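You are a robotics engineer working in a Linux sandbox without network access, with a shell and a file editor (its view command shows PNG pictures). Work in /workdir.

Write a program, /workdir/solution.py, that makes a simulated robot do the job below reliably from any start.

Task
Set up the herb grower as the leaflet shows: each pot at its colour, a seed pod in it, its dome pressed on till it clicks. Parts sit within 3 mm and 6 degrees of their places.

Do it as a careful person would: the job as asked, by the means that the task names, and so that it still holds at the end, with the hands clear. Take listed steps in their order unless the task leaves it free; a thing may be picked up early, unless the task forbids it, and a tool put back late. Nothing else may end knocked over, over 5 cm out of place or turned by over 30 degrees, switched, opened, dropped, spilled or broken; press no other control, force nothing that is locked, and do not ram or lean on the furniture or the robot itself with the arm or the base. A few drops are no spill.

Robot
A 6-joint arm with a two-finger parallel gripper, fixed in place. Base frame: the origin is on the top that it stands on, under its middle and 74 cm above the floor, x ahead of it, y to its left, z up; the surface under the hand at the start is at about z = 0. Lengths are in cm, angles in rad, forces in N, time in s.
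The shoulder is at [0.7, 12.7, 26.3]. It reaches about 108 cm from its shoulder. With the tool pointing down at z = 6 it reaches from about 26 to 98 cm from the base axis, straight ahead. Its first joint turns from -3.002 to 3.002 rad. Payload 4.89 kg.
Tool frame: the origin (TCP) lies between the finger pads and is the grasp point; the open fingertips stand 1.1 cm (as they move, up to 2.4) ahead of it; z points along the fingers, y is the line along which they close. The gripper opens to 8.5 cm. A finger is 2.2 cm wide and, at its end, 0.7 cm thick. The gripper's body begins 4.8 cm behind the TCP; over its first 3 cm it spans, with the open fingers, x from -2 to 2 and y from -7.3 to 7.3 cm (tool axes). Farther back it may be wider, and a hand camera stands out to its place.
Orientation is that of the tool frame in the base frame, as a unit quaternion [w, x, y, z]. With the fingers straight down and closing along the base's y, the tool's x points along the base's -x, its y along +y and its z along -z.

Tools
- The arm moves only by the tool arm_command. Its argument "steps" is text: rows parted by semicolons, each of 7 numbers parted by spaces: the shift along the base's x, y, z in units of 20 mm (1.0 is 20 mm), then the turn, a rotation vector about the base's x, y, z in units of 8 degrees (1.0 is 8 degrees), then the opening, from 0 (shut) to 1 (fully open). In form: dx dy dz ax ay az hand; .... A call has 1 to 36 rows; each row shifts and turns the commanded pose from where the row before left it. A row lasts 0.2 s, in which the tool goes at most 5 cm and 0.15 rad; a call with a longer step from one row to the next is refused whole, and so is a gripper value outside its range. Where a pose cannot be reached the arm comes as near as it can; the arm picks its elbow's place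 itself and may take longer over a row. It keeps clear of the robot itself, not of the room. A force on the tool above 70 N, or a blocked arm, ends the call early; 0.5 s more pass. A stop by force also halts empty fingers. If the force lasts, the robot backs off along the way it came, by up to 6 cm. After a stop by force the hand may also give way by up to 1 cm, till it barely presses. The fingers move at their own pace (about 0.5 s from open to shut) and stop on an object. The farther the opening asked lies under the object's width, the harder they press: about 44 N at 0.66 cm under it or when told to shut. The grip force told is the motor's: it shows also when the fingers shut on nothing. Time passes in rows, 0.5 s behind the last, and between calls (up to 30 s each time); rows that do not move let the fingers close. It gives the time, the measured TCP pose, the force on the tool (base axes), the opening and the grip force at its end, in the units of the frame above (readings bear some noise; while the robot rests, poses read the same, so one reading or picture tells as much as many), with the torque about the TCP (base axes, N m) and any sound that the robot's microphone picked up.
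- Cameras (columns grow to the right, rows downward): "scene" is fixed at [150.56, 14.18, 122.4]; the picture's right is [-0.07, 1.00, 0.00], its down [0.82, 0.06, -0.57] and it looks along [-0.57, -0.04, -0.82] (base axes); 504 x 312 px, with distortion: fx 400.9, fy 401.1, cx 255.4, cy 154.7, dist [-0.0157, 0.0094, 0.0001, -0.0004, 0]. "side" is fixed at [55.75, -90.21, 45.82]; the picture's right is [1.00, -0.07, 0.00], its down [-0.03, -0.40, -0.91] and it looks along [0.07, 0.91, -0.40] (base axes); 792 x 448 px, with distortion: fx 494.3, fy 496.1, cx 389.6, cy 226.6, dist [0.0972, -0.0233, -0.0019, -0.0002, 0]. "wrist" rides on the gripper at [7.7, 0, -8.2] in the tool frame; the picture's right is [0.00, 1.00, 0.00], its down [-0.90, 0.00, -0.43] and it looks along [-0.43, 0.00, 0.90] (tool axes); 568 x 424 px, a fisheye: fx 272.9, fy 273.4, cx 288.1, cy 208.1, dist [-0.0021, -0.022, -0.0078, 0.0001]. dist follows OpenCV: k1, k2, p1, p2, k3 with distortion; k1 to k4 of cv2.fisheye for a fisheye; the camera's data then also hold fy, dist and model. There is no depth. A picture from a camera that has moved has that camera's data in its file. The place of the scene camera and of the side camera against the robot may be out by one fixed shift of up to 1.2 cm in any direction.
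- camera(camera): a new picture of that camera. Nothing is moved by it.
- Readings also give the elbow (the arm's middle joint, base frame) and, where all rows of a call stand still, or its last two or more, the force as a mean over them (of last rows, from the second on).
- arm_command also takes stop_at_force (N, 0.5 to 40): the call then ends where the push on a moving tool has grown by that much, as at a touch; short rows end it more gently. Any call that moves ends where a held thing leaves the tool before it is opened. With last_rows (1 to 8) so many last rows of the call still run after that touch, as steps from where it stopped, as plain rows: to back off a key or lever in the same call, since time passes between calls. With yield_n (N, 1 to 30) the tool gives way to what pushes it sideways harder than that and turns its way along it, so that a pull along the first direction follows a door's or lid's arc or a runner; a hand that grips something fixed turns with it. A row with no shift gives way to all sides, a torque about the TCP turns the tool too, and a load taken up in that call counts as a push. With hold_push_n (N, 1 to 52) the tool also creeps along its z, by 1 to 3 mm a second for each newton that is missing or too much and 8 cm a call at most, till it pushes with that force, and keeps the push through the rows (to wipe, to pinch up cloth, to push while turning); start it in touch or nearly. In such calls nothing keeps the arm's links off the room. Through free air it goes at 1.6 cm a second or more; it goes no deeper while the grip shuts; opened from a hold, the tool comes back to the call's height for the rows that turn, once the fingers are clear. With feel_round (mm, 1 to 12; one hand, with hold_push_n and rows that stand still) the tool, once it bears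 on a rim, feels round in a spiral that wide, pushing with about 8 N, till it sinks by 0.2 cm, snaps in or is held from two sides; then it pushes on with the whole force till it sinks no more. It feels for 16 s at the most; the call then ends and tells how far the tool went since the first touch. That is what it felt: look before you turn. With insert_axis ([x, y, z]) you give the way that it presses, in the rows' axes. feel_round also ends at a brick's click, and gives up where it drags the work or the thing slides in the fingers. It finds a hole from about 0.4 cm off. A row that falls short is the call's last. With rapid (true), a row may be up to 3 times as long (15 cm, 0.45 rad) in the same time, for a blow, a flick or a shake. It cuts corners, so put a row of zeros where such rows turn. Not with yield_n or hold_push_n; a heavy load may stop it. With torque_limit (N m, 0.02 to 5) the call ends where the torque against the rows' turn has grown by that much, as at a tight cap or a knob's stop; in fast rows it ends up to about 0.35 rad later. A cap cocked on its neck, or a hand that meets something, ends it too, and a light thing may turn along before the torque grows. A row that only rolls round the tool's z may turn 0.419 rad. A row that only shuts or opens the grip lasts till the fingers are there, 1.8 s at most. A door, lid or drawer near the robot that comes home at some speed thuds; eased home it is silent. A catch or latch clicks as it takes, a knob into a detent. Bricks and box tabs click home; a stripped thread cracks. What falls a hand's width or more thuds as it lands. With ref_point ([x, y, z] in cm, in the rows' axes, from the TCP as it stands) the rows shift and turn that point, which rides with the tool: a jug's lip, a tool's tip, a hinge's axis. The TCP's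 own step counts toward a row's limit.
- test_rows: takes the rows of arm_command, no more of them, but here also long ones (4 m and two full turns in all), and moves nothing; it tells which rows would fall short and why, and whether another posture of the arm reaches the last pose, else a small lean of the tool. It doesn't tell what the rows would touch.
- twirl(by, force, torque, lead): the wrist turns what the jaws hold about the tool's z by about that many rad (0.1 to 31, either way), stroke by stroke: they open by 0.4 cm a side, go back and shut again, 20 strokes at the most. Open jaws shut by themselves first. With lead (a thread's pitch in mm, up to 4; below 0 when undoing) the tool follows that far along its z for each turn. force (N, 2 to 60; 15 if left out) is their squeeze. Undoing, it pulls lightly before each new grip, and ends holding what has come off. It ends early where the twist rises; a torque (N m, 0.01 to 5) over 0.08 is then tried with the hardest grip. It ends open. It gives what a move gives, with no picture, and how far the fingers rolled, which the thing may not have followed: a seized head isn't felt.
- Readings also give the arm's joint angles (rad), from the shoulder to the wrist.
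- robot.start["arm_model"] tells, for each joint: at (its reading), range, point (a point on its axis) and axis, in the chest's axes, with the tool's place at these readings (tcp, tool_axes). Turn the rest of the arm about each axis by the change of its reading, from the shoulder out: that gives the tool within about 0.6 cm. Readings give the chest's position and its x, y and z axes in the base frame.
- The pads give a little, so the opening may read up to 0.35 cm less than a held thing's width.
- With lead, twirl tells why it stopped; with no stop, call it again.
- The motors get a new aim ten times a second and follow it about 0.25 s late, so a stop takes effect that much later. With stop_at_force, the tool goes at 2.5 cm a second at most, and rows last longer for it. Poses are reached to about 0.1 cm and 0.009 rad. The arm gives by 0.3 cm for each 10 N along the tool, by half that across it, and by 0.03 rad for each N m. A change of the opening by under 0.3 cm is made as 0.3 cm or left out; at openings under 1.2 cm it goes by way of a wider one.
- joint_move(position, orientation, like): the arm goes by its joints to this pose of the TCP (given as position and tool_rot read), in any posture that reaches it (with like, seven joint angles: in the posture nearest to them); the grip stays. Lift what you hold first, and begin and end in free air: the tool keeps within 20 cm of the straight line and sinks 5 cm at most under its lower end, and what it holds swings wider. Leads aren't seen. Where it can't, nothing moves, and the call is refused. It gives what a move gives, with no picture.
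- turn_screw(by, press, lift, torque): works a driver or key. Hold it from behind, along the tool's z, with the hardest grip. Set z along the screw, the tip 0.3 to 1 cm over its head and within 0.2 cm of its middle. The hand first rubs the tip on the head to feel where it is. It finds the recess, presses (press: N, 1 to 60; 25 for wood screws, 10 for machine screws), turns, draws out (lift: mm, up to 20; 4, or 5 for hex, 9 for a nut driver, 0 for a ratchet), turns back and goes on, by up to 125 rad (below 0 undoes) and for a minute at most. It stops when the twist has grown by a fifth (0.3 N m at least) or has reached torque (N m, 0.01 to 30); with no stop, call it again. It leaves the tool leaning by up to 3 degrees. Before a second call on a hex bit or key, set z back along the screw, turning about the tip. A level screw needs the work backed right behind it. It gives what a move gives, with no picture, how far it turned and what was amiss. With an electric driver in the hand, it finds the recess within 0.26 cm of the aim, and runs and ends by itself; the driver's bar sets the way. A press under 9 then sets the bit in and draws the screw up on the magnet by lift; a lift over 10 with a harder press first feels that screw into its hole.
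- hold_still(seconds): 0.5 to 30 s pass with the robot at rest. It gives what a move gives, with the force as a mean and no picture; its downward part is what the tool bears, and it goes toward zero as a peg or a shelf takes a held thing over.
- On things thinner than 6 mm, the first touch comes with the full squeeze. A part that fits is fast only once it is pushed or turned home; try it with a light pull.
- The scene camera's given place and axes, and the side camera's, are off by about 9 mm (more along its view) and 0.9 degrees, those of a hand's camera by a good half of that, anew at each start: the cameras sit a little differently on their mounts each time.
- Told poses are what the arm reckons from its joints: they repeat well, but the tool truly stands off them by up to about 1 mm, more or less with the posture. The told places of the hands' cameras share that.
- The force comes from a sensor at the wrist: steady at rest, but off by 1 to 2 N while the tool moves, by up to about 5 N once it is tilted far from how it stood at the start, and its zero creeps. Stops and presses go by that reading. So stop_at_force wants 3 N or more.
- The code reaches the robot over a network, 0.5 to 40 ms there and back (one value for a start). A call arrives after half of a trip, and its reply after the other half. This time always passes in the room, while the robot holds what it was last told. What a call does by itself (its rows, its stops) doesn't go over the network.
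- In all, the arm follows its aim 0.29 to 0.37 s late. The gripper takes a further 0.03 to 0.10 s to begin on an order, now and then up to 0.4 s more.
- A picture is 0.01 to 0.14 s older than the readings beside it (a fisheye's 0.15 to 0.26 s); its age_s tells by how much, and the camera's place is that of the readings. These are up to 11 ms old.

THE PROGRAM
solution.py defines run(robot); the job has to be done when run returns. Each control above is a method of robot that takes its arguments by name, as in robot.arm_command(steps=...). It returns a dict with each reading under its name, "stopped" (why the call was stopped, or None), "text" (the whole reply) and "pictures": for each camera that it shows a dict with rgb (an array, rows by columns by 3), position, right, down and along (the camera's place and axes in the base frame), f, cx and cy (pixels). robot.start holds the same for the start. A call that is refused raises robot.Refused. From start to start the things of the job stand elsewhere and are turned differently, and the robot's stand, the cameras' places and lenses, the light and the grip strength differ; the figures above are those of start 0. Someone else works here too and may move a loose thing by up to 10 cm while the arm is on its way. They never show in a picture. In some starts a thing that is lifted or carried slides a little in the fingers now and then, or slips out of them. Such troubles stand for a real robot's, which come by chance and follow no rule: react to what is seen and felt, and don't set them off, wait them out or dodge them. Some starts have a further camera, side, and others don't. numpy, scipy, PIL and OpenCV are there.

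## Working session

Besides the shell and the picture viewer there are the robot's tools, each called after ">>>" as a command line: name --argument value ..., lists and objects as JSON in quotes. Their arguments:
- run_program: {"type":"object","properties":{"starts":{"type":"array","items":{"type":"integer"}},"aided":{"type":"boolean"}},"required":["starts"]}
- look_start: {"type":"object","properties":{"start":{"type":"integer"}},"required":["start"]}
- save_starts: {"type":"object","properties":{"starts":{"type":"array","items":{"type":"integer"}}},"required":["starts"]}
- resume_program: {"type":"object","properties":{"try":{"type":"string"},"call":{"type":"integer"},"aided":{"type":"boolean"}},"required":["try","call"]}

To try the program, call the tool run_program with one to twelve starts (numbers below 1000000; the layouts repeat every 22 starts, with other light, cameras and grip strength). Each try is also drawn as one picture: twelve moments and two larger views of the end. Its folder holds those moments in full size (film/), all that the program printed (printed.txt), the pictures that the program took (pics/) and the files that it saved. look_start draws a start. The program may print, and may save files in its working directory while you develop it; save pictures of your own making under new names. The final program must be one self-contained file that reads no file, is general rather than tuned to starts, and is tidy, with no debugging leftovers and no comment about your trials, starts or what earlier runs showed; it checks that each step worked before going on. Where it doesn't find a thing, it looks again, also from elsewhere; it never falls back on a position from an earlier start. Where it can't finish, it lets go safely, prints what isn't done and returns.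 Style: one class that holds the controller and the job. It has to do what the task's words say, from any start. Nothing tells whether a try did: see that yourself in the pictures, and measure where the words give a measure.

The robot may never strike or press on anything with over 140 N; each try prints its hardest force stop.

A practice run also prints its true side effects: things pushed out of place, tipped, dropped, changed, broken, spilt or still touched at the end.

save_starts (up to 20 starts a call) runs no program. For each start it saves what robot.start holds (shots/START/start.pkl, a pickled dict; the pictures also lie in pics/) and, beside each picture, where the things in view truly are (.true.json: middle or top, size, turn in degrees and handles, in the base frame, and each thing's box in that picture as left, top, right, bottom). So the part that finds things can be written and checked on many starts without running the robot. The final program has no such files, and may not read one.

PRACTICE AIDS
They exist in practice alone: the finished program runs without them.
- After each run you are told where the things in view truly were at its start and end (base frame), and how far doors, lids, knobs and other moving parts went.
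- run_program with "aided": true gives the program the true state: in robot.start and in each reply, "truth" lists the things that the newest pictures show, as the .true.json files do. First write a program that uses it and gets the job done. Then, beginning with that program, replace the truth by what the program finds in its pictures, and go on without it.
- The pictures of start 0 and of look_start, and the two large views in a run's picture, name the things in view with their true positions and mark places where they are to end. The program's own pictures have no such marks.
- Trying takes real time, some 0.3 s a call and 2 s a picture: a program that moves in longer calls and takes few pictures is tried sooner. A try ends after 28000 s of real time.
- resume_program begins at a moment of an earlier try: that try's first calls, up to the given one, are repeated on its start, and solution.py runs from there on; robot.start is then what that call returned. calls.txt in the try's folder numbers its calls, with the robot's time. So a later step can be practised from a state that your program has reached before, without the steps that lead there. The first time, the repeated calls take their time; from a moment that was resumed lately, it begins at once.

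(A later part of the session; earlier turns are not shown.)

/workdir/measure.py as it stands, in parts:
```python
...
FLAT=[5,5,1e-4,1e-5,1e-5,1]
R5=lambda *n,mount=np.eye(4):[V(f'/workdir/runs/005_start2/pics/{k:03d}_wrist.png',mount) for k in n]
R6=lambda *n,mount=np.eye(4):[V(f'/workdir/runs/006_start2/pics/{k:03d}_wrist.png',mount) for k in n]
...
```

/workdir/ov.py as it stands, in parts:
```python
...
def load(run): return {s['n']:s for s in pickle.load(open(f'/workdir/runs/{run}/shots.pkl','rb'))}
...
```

View /workdir/v/m.png

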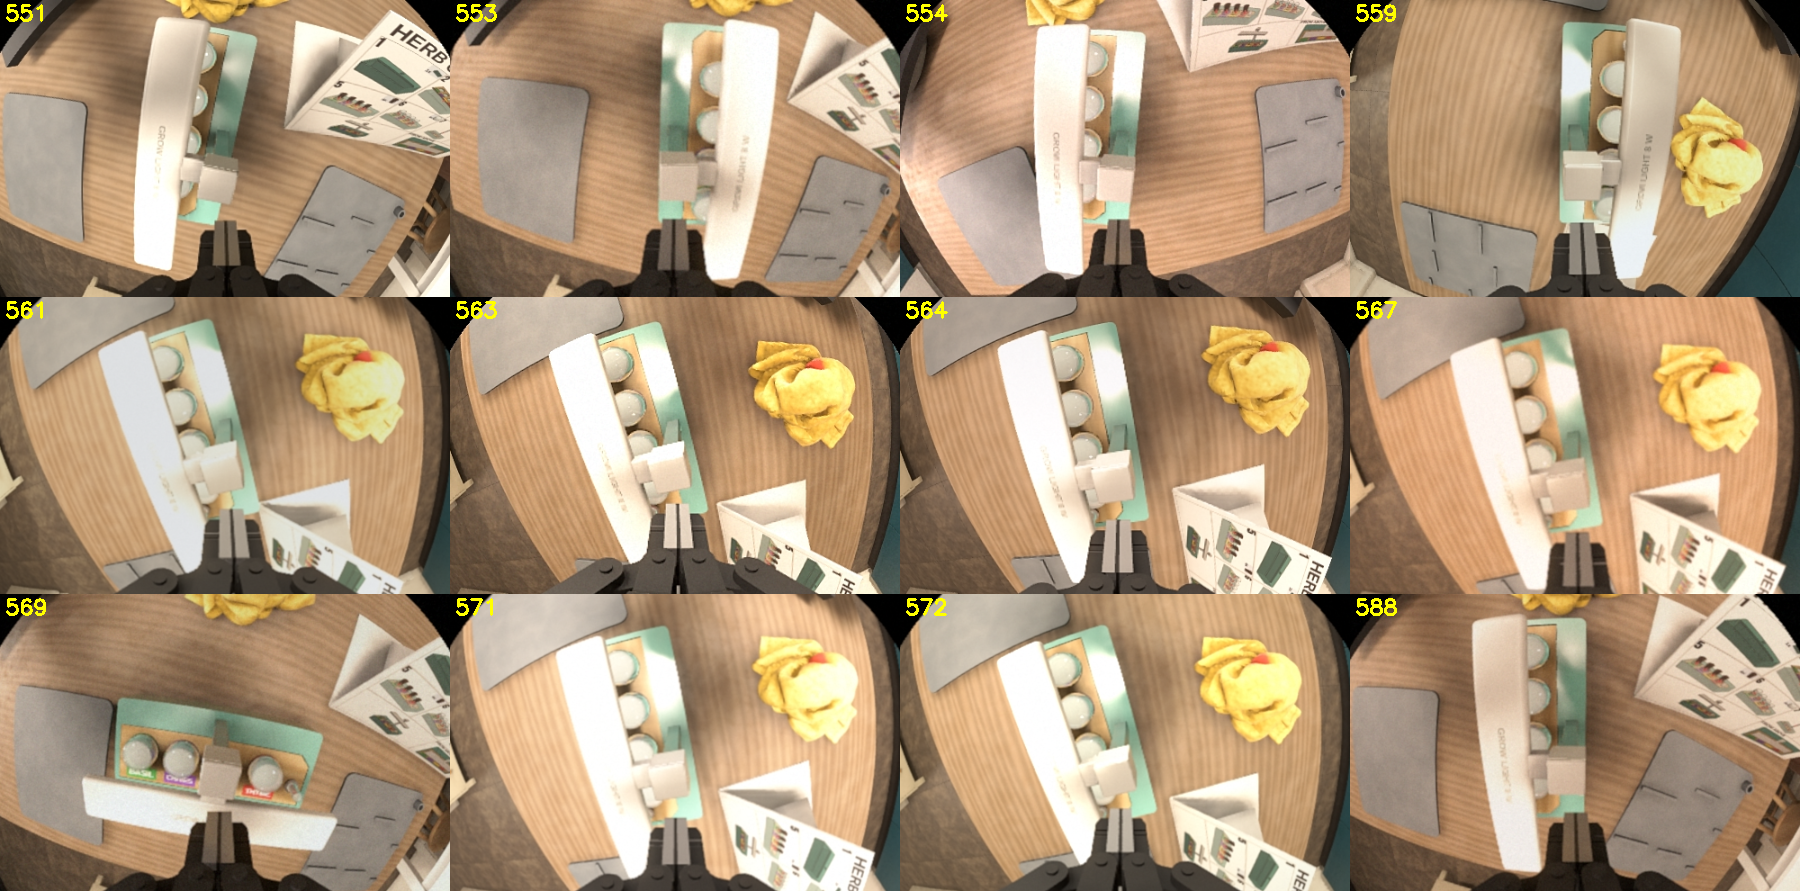

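```bash
cd /workdir && python3 - <<'EOF'
import cv2,numpy as np,glob,json
ims=[]
for r in sorted(glob.glob('runs/035_*')):
    fs=sorted(glob.glob(r+'/pics/*wrist.png'),key=lambda f:int(f.split('/')[-1].split('_')[0]))
    c=[f for f in fs[-12:-4] if 33<json.load(open(f[:-3]+'json'))['position'][2]<36.5]
    im=cv2.resize(cv2.imread(c[-2] if len(c)>1 else c[-1])[100:400,100:480],None,fx=1.15,fy=1.15)
    cv2.putText(im,r[-3:],(5,20),0,.7,(0,255,255),2); ims.append(im)
cv2.imwrite('v/m.png',np.vstack([np.hstack(ims[i:i+4]) for i in (0,4,8)]))
EOF
sed -n '331,342p;353,373p' runs/035_start569/calls.txt | tr '\n' '|'; echo; cat res.py | head -30
```

```text
331 676.2 s arm_command|332 677.2 s hold_still|333 677.2 s camera|334 678.4 s arm_command|335 680.6 s arm_command|336 682.9 s arm_command|337 685.0 s arm_command|338 686.2 s arm_command|339 691.5 s arm_command|340 692.5 s hold_still|341 692.6 s camera|342 695.5 s arm_command|353 715.1 s camera|354 717.2 s arm_command|355 718.8 s arm_command|356 721.9 s arm_command|357 724.1 s arm_command|358 725.4 s arm_command|359 726.8 s arm_command|360 727.8 s hold_still|361 727.9 s camera|362 729.0 s arm_command|363 731.5 s arm_command|364 733.1 s arm_command|365 734.6 s arm_command|366 736.6 s arm_command|367 738.7 s arm_command|368 741.4 s arm_command|369 742.6 s arm_command|370 748.5 s arm_command|371 749.5 s hold_still|372 749.5 s camera|373 753.7 s arm_command|
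"""res.py RUN K : solution.py that resumes RUN at its K-th install (0 deck,1 gauge,2-5 pots,6-9 pods,10-13 domes,14 post,15 lamp)"""
import sys,pickle,base64,glob,zlib,numpy as np,cv2
run,k=sys.argv[1],int(sys.argv[2]); n=int(run.split('start')[1])
S=pickle.load(open(f'runs/{run}/steps.pkl','rb')); S=dict(S[k],stock=S[0]['things'])
st=pickle.load(open(f'shots/{n%22}/start.pkl','rb')); st={a:v for a,v in st.items() if a not in('truth','text')}
w=dict(st['pictures']['wrist']); w['rgb']=np.zeros(1); st['pictures']={'wrist':w}
shots=pickle.load(open(f'runs/{run}/shots.pkl','rb'))[:13]; files=sorted(glob.glob(f'runs/{run}/pics/*wrist.png'),key=lambda f:int(f.split('/')[-1].split('_')[0]))
pics=[(dict(position=s['told'][:3,3],right=s['told'][:3,0],down=s['told'][:3,1],along=s['told'][:3,2],f=s['focal'][0],fy=s['focal'][1],cx=s['centre'][0],cy=s['centre'][1],dist=s['dist']),cv2.imencode('.jpg',cv2.imread(files[s['n']]),[1,60])[1].tobytes(),s['tool'],s['gap']) for s in shots[:10]]
blob=base64.b64encode(zlib.compress(pickle.dumps((st,S,pics)))).decode()
open('solution.py','w').write(''.join(open(f).read() for f in sorted(glob.glob('src/*.py')))+open('dev.py').read()+open('harness.py').read()+(sys.argv[3] if len(sys.argv)>3 else '')+f'''
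def run(robot):
    global _RESUME
    import base64,zlib
    st,S,pics=pickle.loads(zlib.decompress(base64.b64decode("{blob}"))); _RESUME=S
    p=_Proxy(robot); now=p.start; p.start=st
    g=Gardener(p); g.read(now if 'position' in now else p.hold_still(seconds=0.5)); g.opening=S['opening']; g.mount,g.table,g.outline=S['mount'],S['table'],S['outline']
    g.overview=[make_view(dict(d,rgb=cv2.imdecode(np.frombuffer(j,np.uint8),1)[...,::-1]),t,gap,g.mount) for d,j,t,gap in pics]
    T=[None if n=='heap' else thing(g.kinds[n],P,g.kinds[n].rests[0].shape if r else None) for n,P,r in S['things']]
    g.built=[T[j] for j in S['built']]; g.base=g.built[0]; g.things=[t for t in T if t]; g.things+=heaps(g.overview,g.table,g.things)
    g.stock=[thing(g.kinds[n],P) for n,P,r in S['stock'] if n!='heap']
    g.take_stock=lambda:None; g.read_labels=lambda:['green pot','purple pot','yellow pot','red pot']
    try: g.work()
    except Exception: _w(traceback.format_exc()); print(traceback.format_exc()[-400:])
''')
print('resume',run,'at call',S['call'],S['name'])
```

View /workdir/v/m.png

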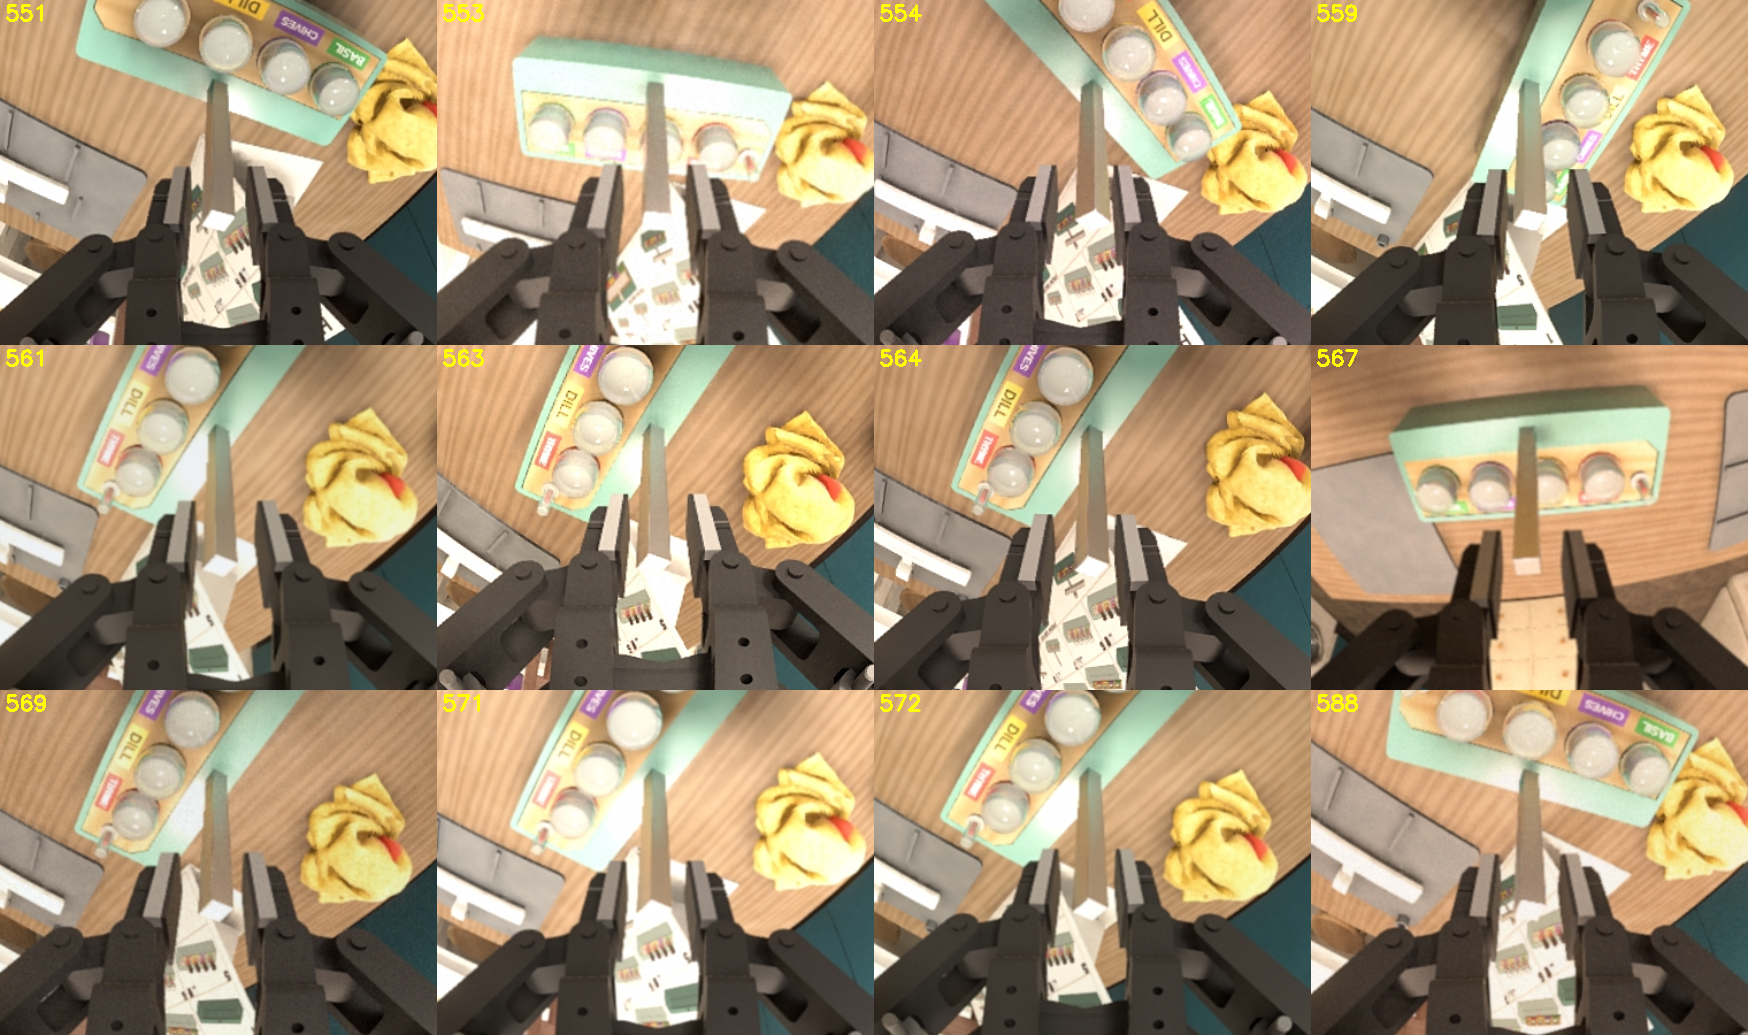

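```bash
cd /workdir && python3 - <<'EOF'
L=[l.split() for l in open('runs/035_start569/calls.txt') if l[0].isdigit()]
t=[float(l[1]) for l in L]
out=[]
for i,l in enumerate(L):
    k=int(l[0])
    if 257<=k<=272 or 288<=k<=310 or 431<=k<=447 or 464<=k<=548: out.append('%d%s %.1f'%(k,l[-1][0],t[i]-t[i-1]))
print(' | '.join(out))
import cv2,numpy as np
r='runs/035_start569/pics/'
ims=[cv2.resize(cv2.imread(r+'%03d_wrist.png'%n),None,fx=.75,fy=.75) for n in (295,328,478,513,523,531,545,552)]
cv2.imwrite('v/m.png',np.vstack([np.hstack(ims[:4]),np.hstack(ims[4:])]))
EOF
ls runs/035_start569/pics/*wrist.png | sed 's/.*\///;s/_wrist.png//' | sed -n '140,165p' | tr '\n' ' '
```

```text
257c 0.0 | 258a 3.5 | 259h 1.1 | 260c 0.0 | 261a 4.6 | 262a 0.9 | 263a 2.0 | 264a 7.6 | 265a 4.5 | 266a 1.6 | 267a 1.5 | 268a 2.6 | 269h 1.0 | 270c 0.1 | 271a 2.9 | 272h 1.0 | 288c 0.0 | 289a 3.3 | 290h 1.0 | 291c 0.0 | 292a 4.3 | 293a 1.3 | 294a 2.0 | 295a 6.8 | 296h 1.1 | 297c 0.0 | 298a 3.0 | 299h 1.0 | 300c 0.1 | 301a 2.0 | 302a 1.5 | 303a 1.7 | 304a 3.0 | 305a 2.2 | 306a 1.3 | 307a 1.4 | 308h 1.1 | 309c 0.0 | 310a 8.2 | 431c 0.1 | 432a 2.5 | 433h 1.1 | 434c 0.0 | 435a 3.1 | 436a 1.2 | 437a 1.7 | 438a 8.1 | 439a 7.8 | 440a 1.1 | 441a 4.8 | 442a 1.2 | 443a 1.5 | 444a 3.6 | 445h 1.1 | 446c 0.0 | 447a 2.9 | 464c 0.1 | 465a 2.5 | 466h 1.1 | 467c 0.0 | 468a 2.8 | 469a 1.3 | 470a 1.6 | 471a 8.1 | 472a 2.9 | 473h 1.0 | 474c 0.0 | 475a 3.5 | 476h 1.1 | 477c 0.0 | 478a 2.3 | 479a 1.7 | 480a 1.4 | 481a 1.8 | 482a 1.0 | 483h 1.1 | 484c 0.0 | 485a 2.0 | 486a 1.4 | 487a 1.7 | 488a 2.0 | 489a 1.1 | 490h 1.0 | 491c 0.0 | 492a 1.7 | 493a 1.5 | 494a 1.6 | 495a 2.1 | 496a 1.0 | 497h 1.1 | 498c 0.0 | 499a 1.9 | 500a 3.0 | 501a 4.2 | 502a 1.3 | 503a 1.4 | 504h 1.0 | 505c 0.1 | 506a 5.7 | 507h 1.1 | 508c 0.0 | 509a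 4.9 | 510h 1.0 | 511c 0.0 | 512a 5.2 | 513h 1.1 | 514c 0.0 | 515a 4.0 | 516h 1.1 | 517c 0.0 | 518a 2.4 | 519h 1.0 | 520c 0.0 | 521a 3.1 | 522a 1.2 | 523a 1.7 | 524a 8.1 | 525a 1.0 | 526h 1.0 | 527c 0.1 | 528a 3.5 | 529h 1.0 | 530c 0.0 | 531a 2.5 | 532a 1.5 | 533a 1.6 | 534a 3.2 | 535a 4.0 | 536a 1.2 | 537a 1.5 | 538h 1.0 | 539c 0.0 | 540a 2.5 | 541a 2.4 | 542a 1.7 | 543a 2.3 | 544a 1.7 | 545a 2.3 | 546h 1.0 | 547c 0.0 | 548a 1.3
```

View /workdir/v/m.png

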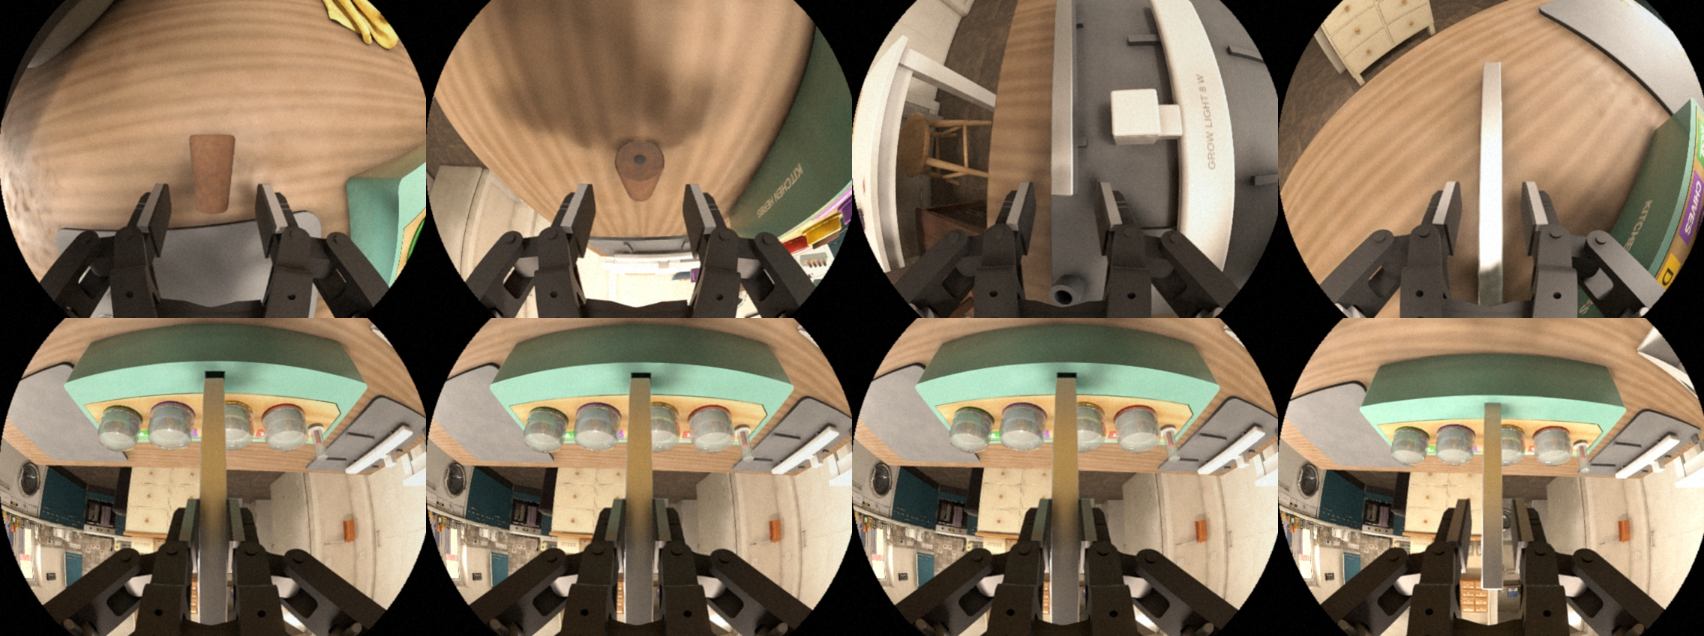

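```bash
cd /workdir && cmp solution.py v/final_E.py && cat > solution.py <<'EOF'
def run(robot):
    print(robot.start.get("stopped"))
    print(robot.start["text"][:900])
EOF
```

```text
(no output)
```

>>> resume_program --try "035_start569" --call 262

```text
start 569: the program ran to its end; ended at 512 s after 0 calls; force stops 1, the hardest at 70 N; side effects: herb pod is still touched; picture: runs/036_start569/film.png
truly, at the start (base frame, cm): herb grower base middle [57.7, 7.9, 3.5], turned 50.0 degrees; bamboo deck middle [89.6, 19.7, 2.0], turned 138.0 degrees; water gauge middle [92.8, 43.4, 5.4], turned -132.0 degrees; green net pot middle [47.4, -15.0, 3.4], turned -136.0 degrees; peat seed pod middle [41.2, -20.9, 3.5], turned -136.0 degrees; purple net pot middle [66.5, -21.1, 2.6], turned -48.0 degrees; peat seed pod middle [53.7, -34.9, 3.5], turned 162.0 degrees; yellow net pot middle [44.7, -8.3, 3.4], turned -61.0 degrees; peat seed pod middle [32.9, -5.9, 1.4], turned 38.0 degrees; red net pot middle [54.6, -20.5, 3.4], turned 79.0 degrees; peat seed pod middle [43.5, -25.9, 3.5], turned 10.0 degrees; lamp post middle [106.5, 31.0, 2.4], turned 48.0 degrees; grow lamp middle [97.3, 28.3, 3.4], turned -42.0 degrees; seedling dome middle [35.1, -26.8, 2.5], turned -136.0 degrees; seedling dome middle [47.4, -44.0, 2.3], turned 135.0 degrees; seedling dome middle [29.6, -21.0, 2.5], turned -136.0 degrees
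truly, at the end (base frame, cm): herb grower base middle [57.7, 7.9, 3.5], turned 50.0 degrees; bamboo deck middle [58.8, 6.9, 6.6], turned 49.0 degrees; water gauge middle [67.4, 15.7, 6.6], turned -158.0 degrees; green net pot middle [51.3, -0.5, 6.0], turned -101.0 degrees; peat seed pod middle [51.4, -0.5, 6.5], turned -103.0 degrees; purple net pot middle [55.2, 4.0, 6.0], turned -12.0 degrees; peat seed pod middle [59.0, 8.5, 6.5], turned -144.0 degrees; yellow net pot middle [59.0, 8.5, 6.0], turned -69.0 degrees; peat seed pod middle [33.0, -5.8, 1.4], turned 38.0 degrees; red net pot middle [63.0, 13.2, 6.0], turned 127.0 degrees; peat seed pod middle [55.2, 3.9, 6.5], turned 64.0 degrees; lamp post middle [106.5, 31.0, 2.4], turned 48.0 degrees; grow lamp middle [97.3, 28.3, 3.4], turned -42.0 degrees; seedling dome middle [35.1, -26.8, 2.5], turned -136.0 degrees; seedling dome middle [47.4, -44.0, 2.3], turned 135.0 degrees; seedling dome middle [29.6, -21.0, 2.5], turned -136.0 degrees
stopped in row 1: the force on the tool passed its limit at 70 N (the readings are from after the stop); the commanded pose is now the measured one
time: 512.4
position: [33.49, -6.43, 3.56]
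tool_rot: [-0.202, 0.438, 0.87, 0.103]
ft_force: [2.1, -2.0, 5.2]
mean force: [1.22, -2.48, 7.19]
wrist_torque: [0.04, 0.1, 0.05]
finger_gap: 2.83
gripper_force: 4.2
joint angles: [-0.789, 0.309, 0.0, 2.505, 2.361, 1.504, 0.127]
elbow: [15.6, -8.7, 66.79]
joints allow a turn about the tool's z of: [2.793, -3.142]
chest position: [-0.03, 0.0, 26.27]
chest axes: [[1.0, 0.0, 0.0], [0.0, 1.0, 0.0], [0.0, 0.0, 1.0]]
stops so far: 1, the hardest at 70 N
stopped in row 1: the force on the tool passed its limit at 70 N (the readings are from after the stop); the commanded pose is now the measured one
```

```bash
cd /workdir && cp solution.py v/probe.py && cp v/final_E.py solution.py
```

```text
(no output)
```

```bash
cd /workdir && md5sum solution.py v/final_E.py runs/035_start588/solution.py && python3 -m py_compile solution.py && sed -n 1,24p solution.py && echo ---- && grep -n -i -E "open\(|pickle|truth|\.note\(|debug|TODO|start [0-9]|earlier run|imwrite" solution.py; grep -n -E "^class |print\(" solution.py
```

```text
0fac5a1ca31080511aebac5918a7b590  solution.py
0fac5a1ca31080511aebac5918a7b590  v/final_E.py
0fac5a1ca31080511aebac5918a7b590  runs/035_start588/solution.py
"""Sets up the herb grower: deck, gauge, pots by their labels, pods, domes, post and lamp.

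The hand camera surveys the table, and models of the kit's parts are fitted to the edges in its pictures. Each part is
measured again just before it is taken, and once more in the hand above its seat. It is lowered under a force limit and
then checked in its seat. A part that has been moved or has slipped is looked for and taken anew.
"""
from types import SimpleNamespace as Record

import cv2
import numpy as np
from numpy.linalg import inv as inverse
from scipy.linalg import block_diag
from scipy.optimize import linear_sum_assignment
from scipy.spatial.distance import cdist
from scipy.spatial.transform import Rotation

# ---------------------------------------------------------------- geometry (cm, rad)

X, Y, Z = np.eye(3)


def unit(v):
    v = np.asarray(v, float)
    return v / (np.linalg.norm(v, axis=-1, keepdims=True) + 1e-12)
----
946:class Gardener:
1471:                print(f"The {part.kind.name} is no longer where it was seen.")
1511:            print(f"The {self.held.kind.name} has slipped out of the fingers.")
1749:        print("The herb grower is set up.")
1751:        print(f"Stopped: {trouble}. Not fitted: {', '.join(gardener.not_done())}.")
```

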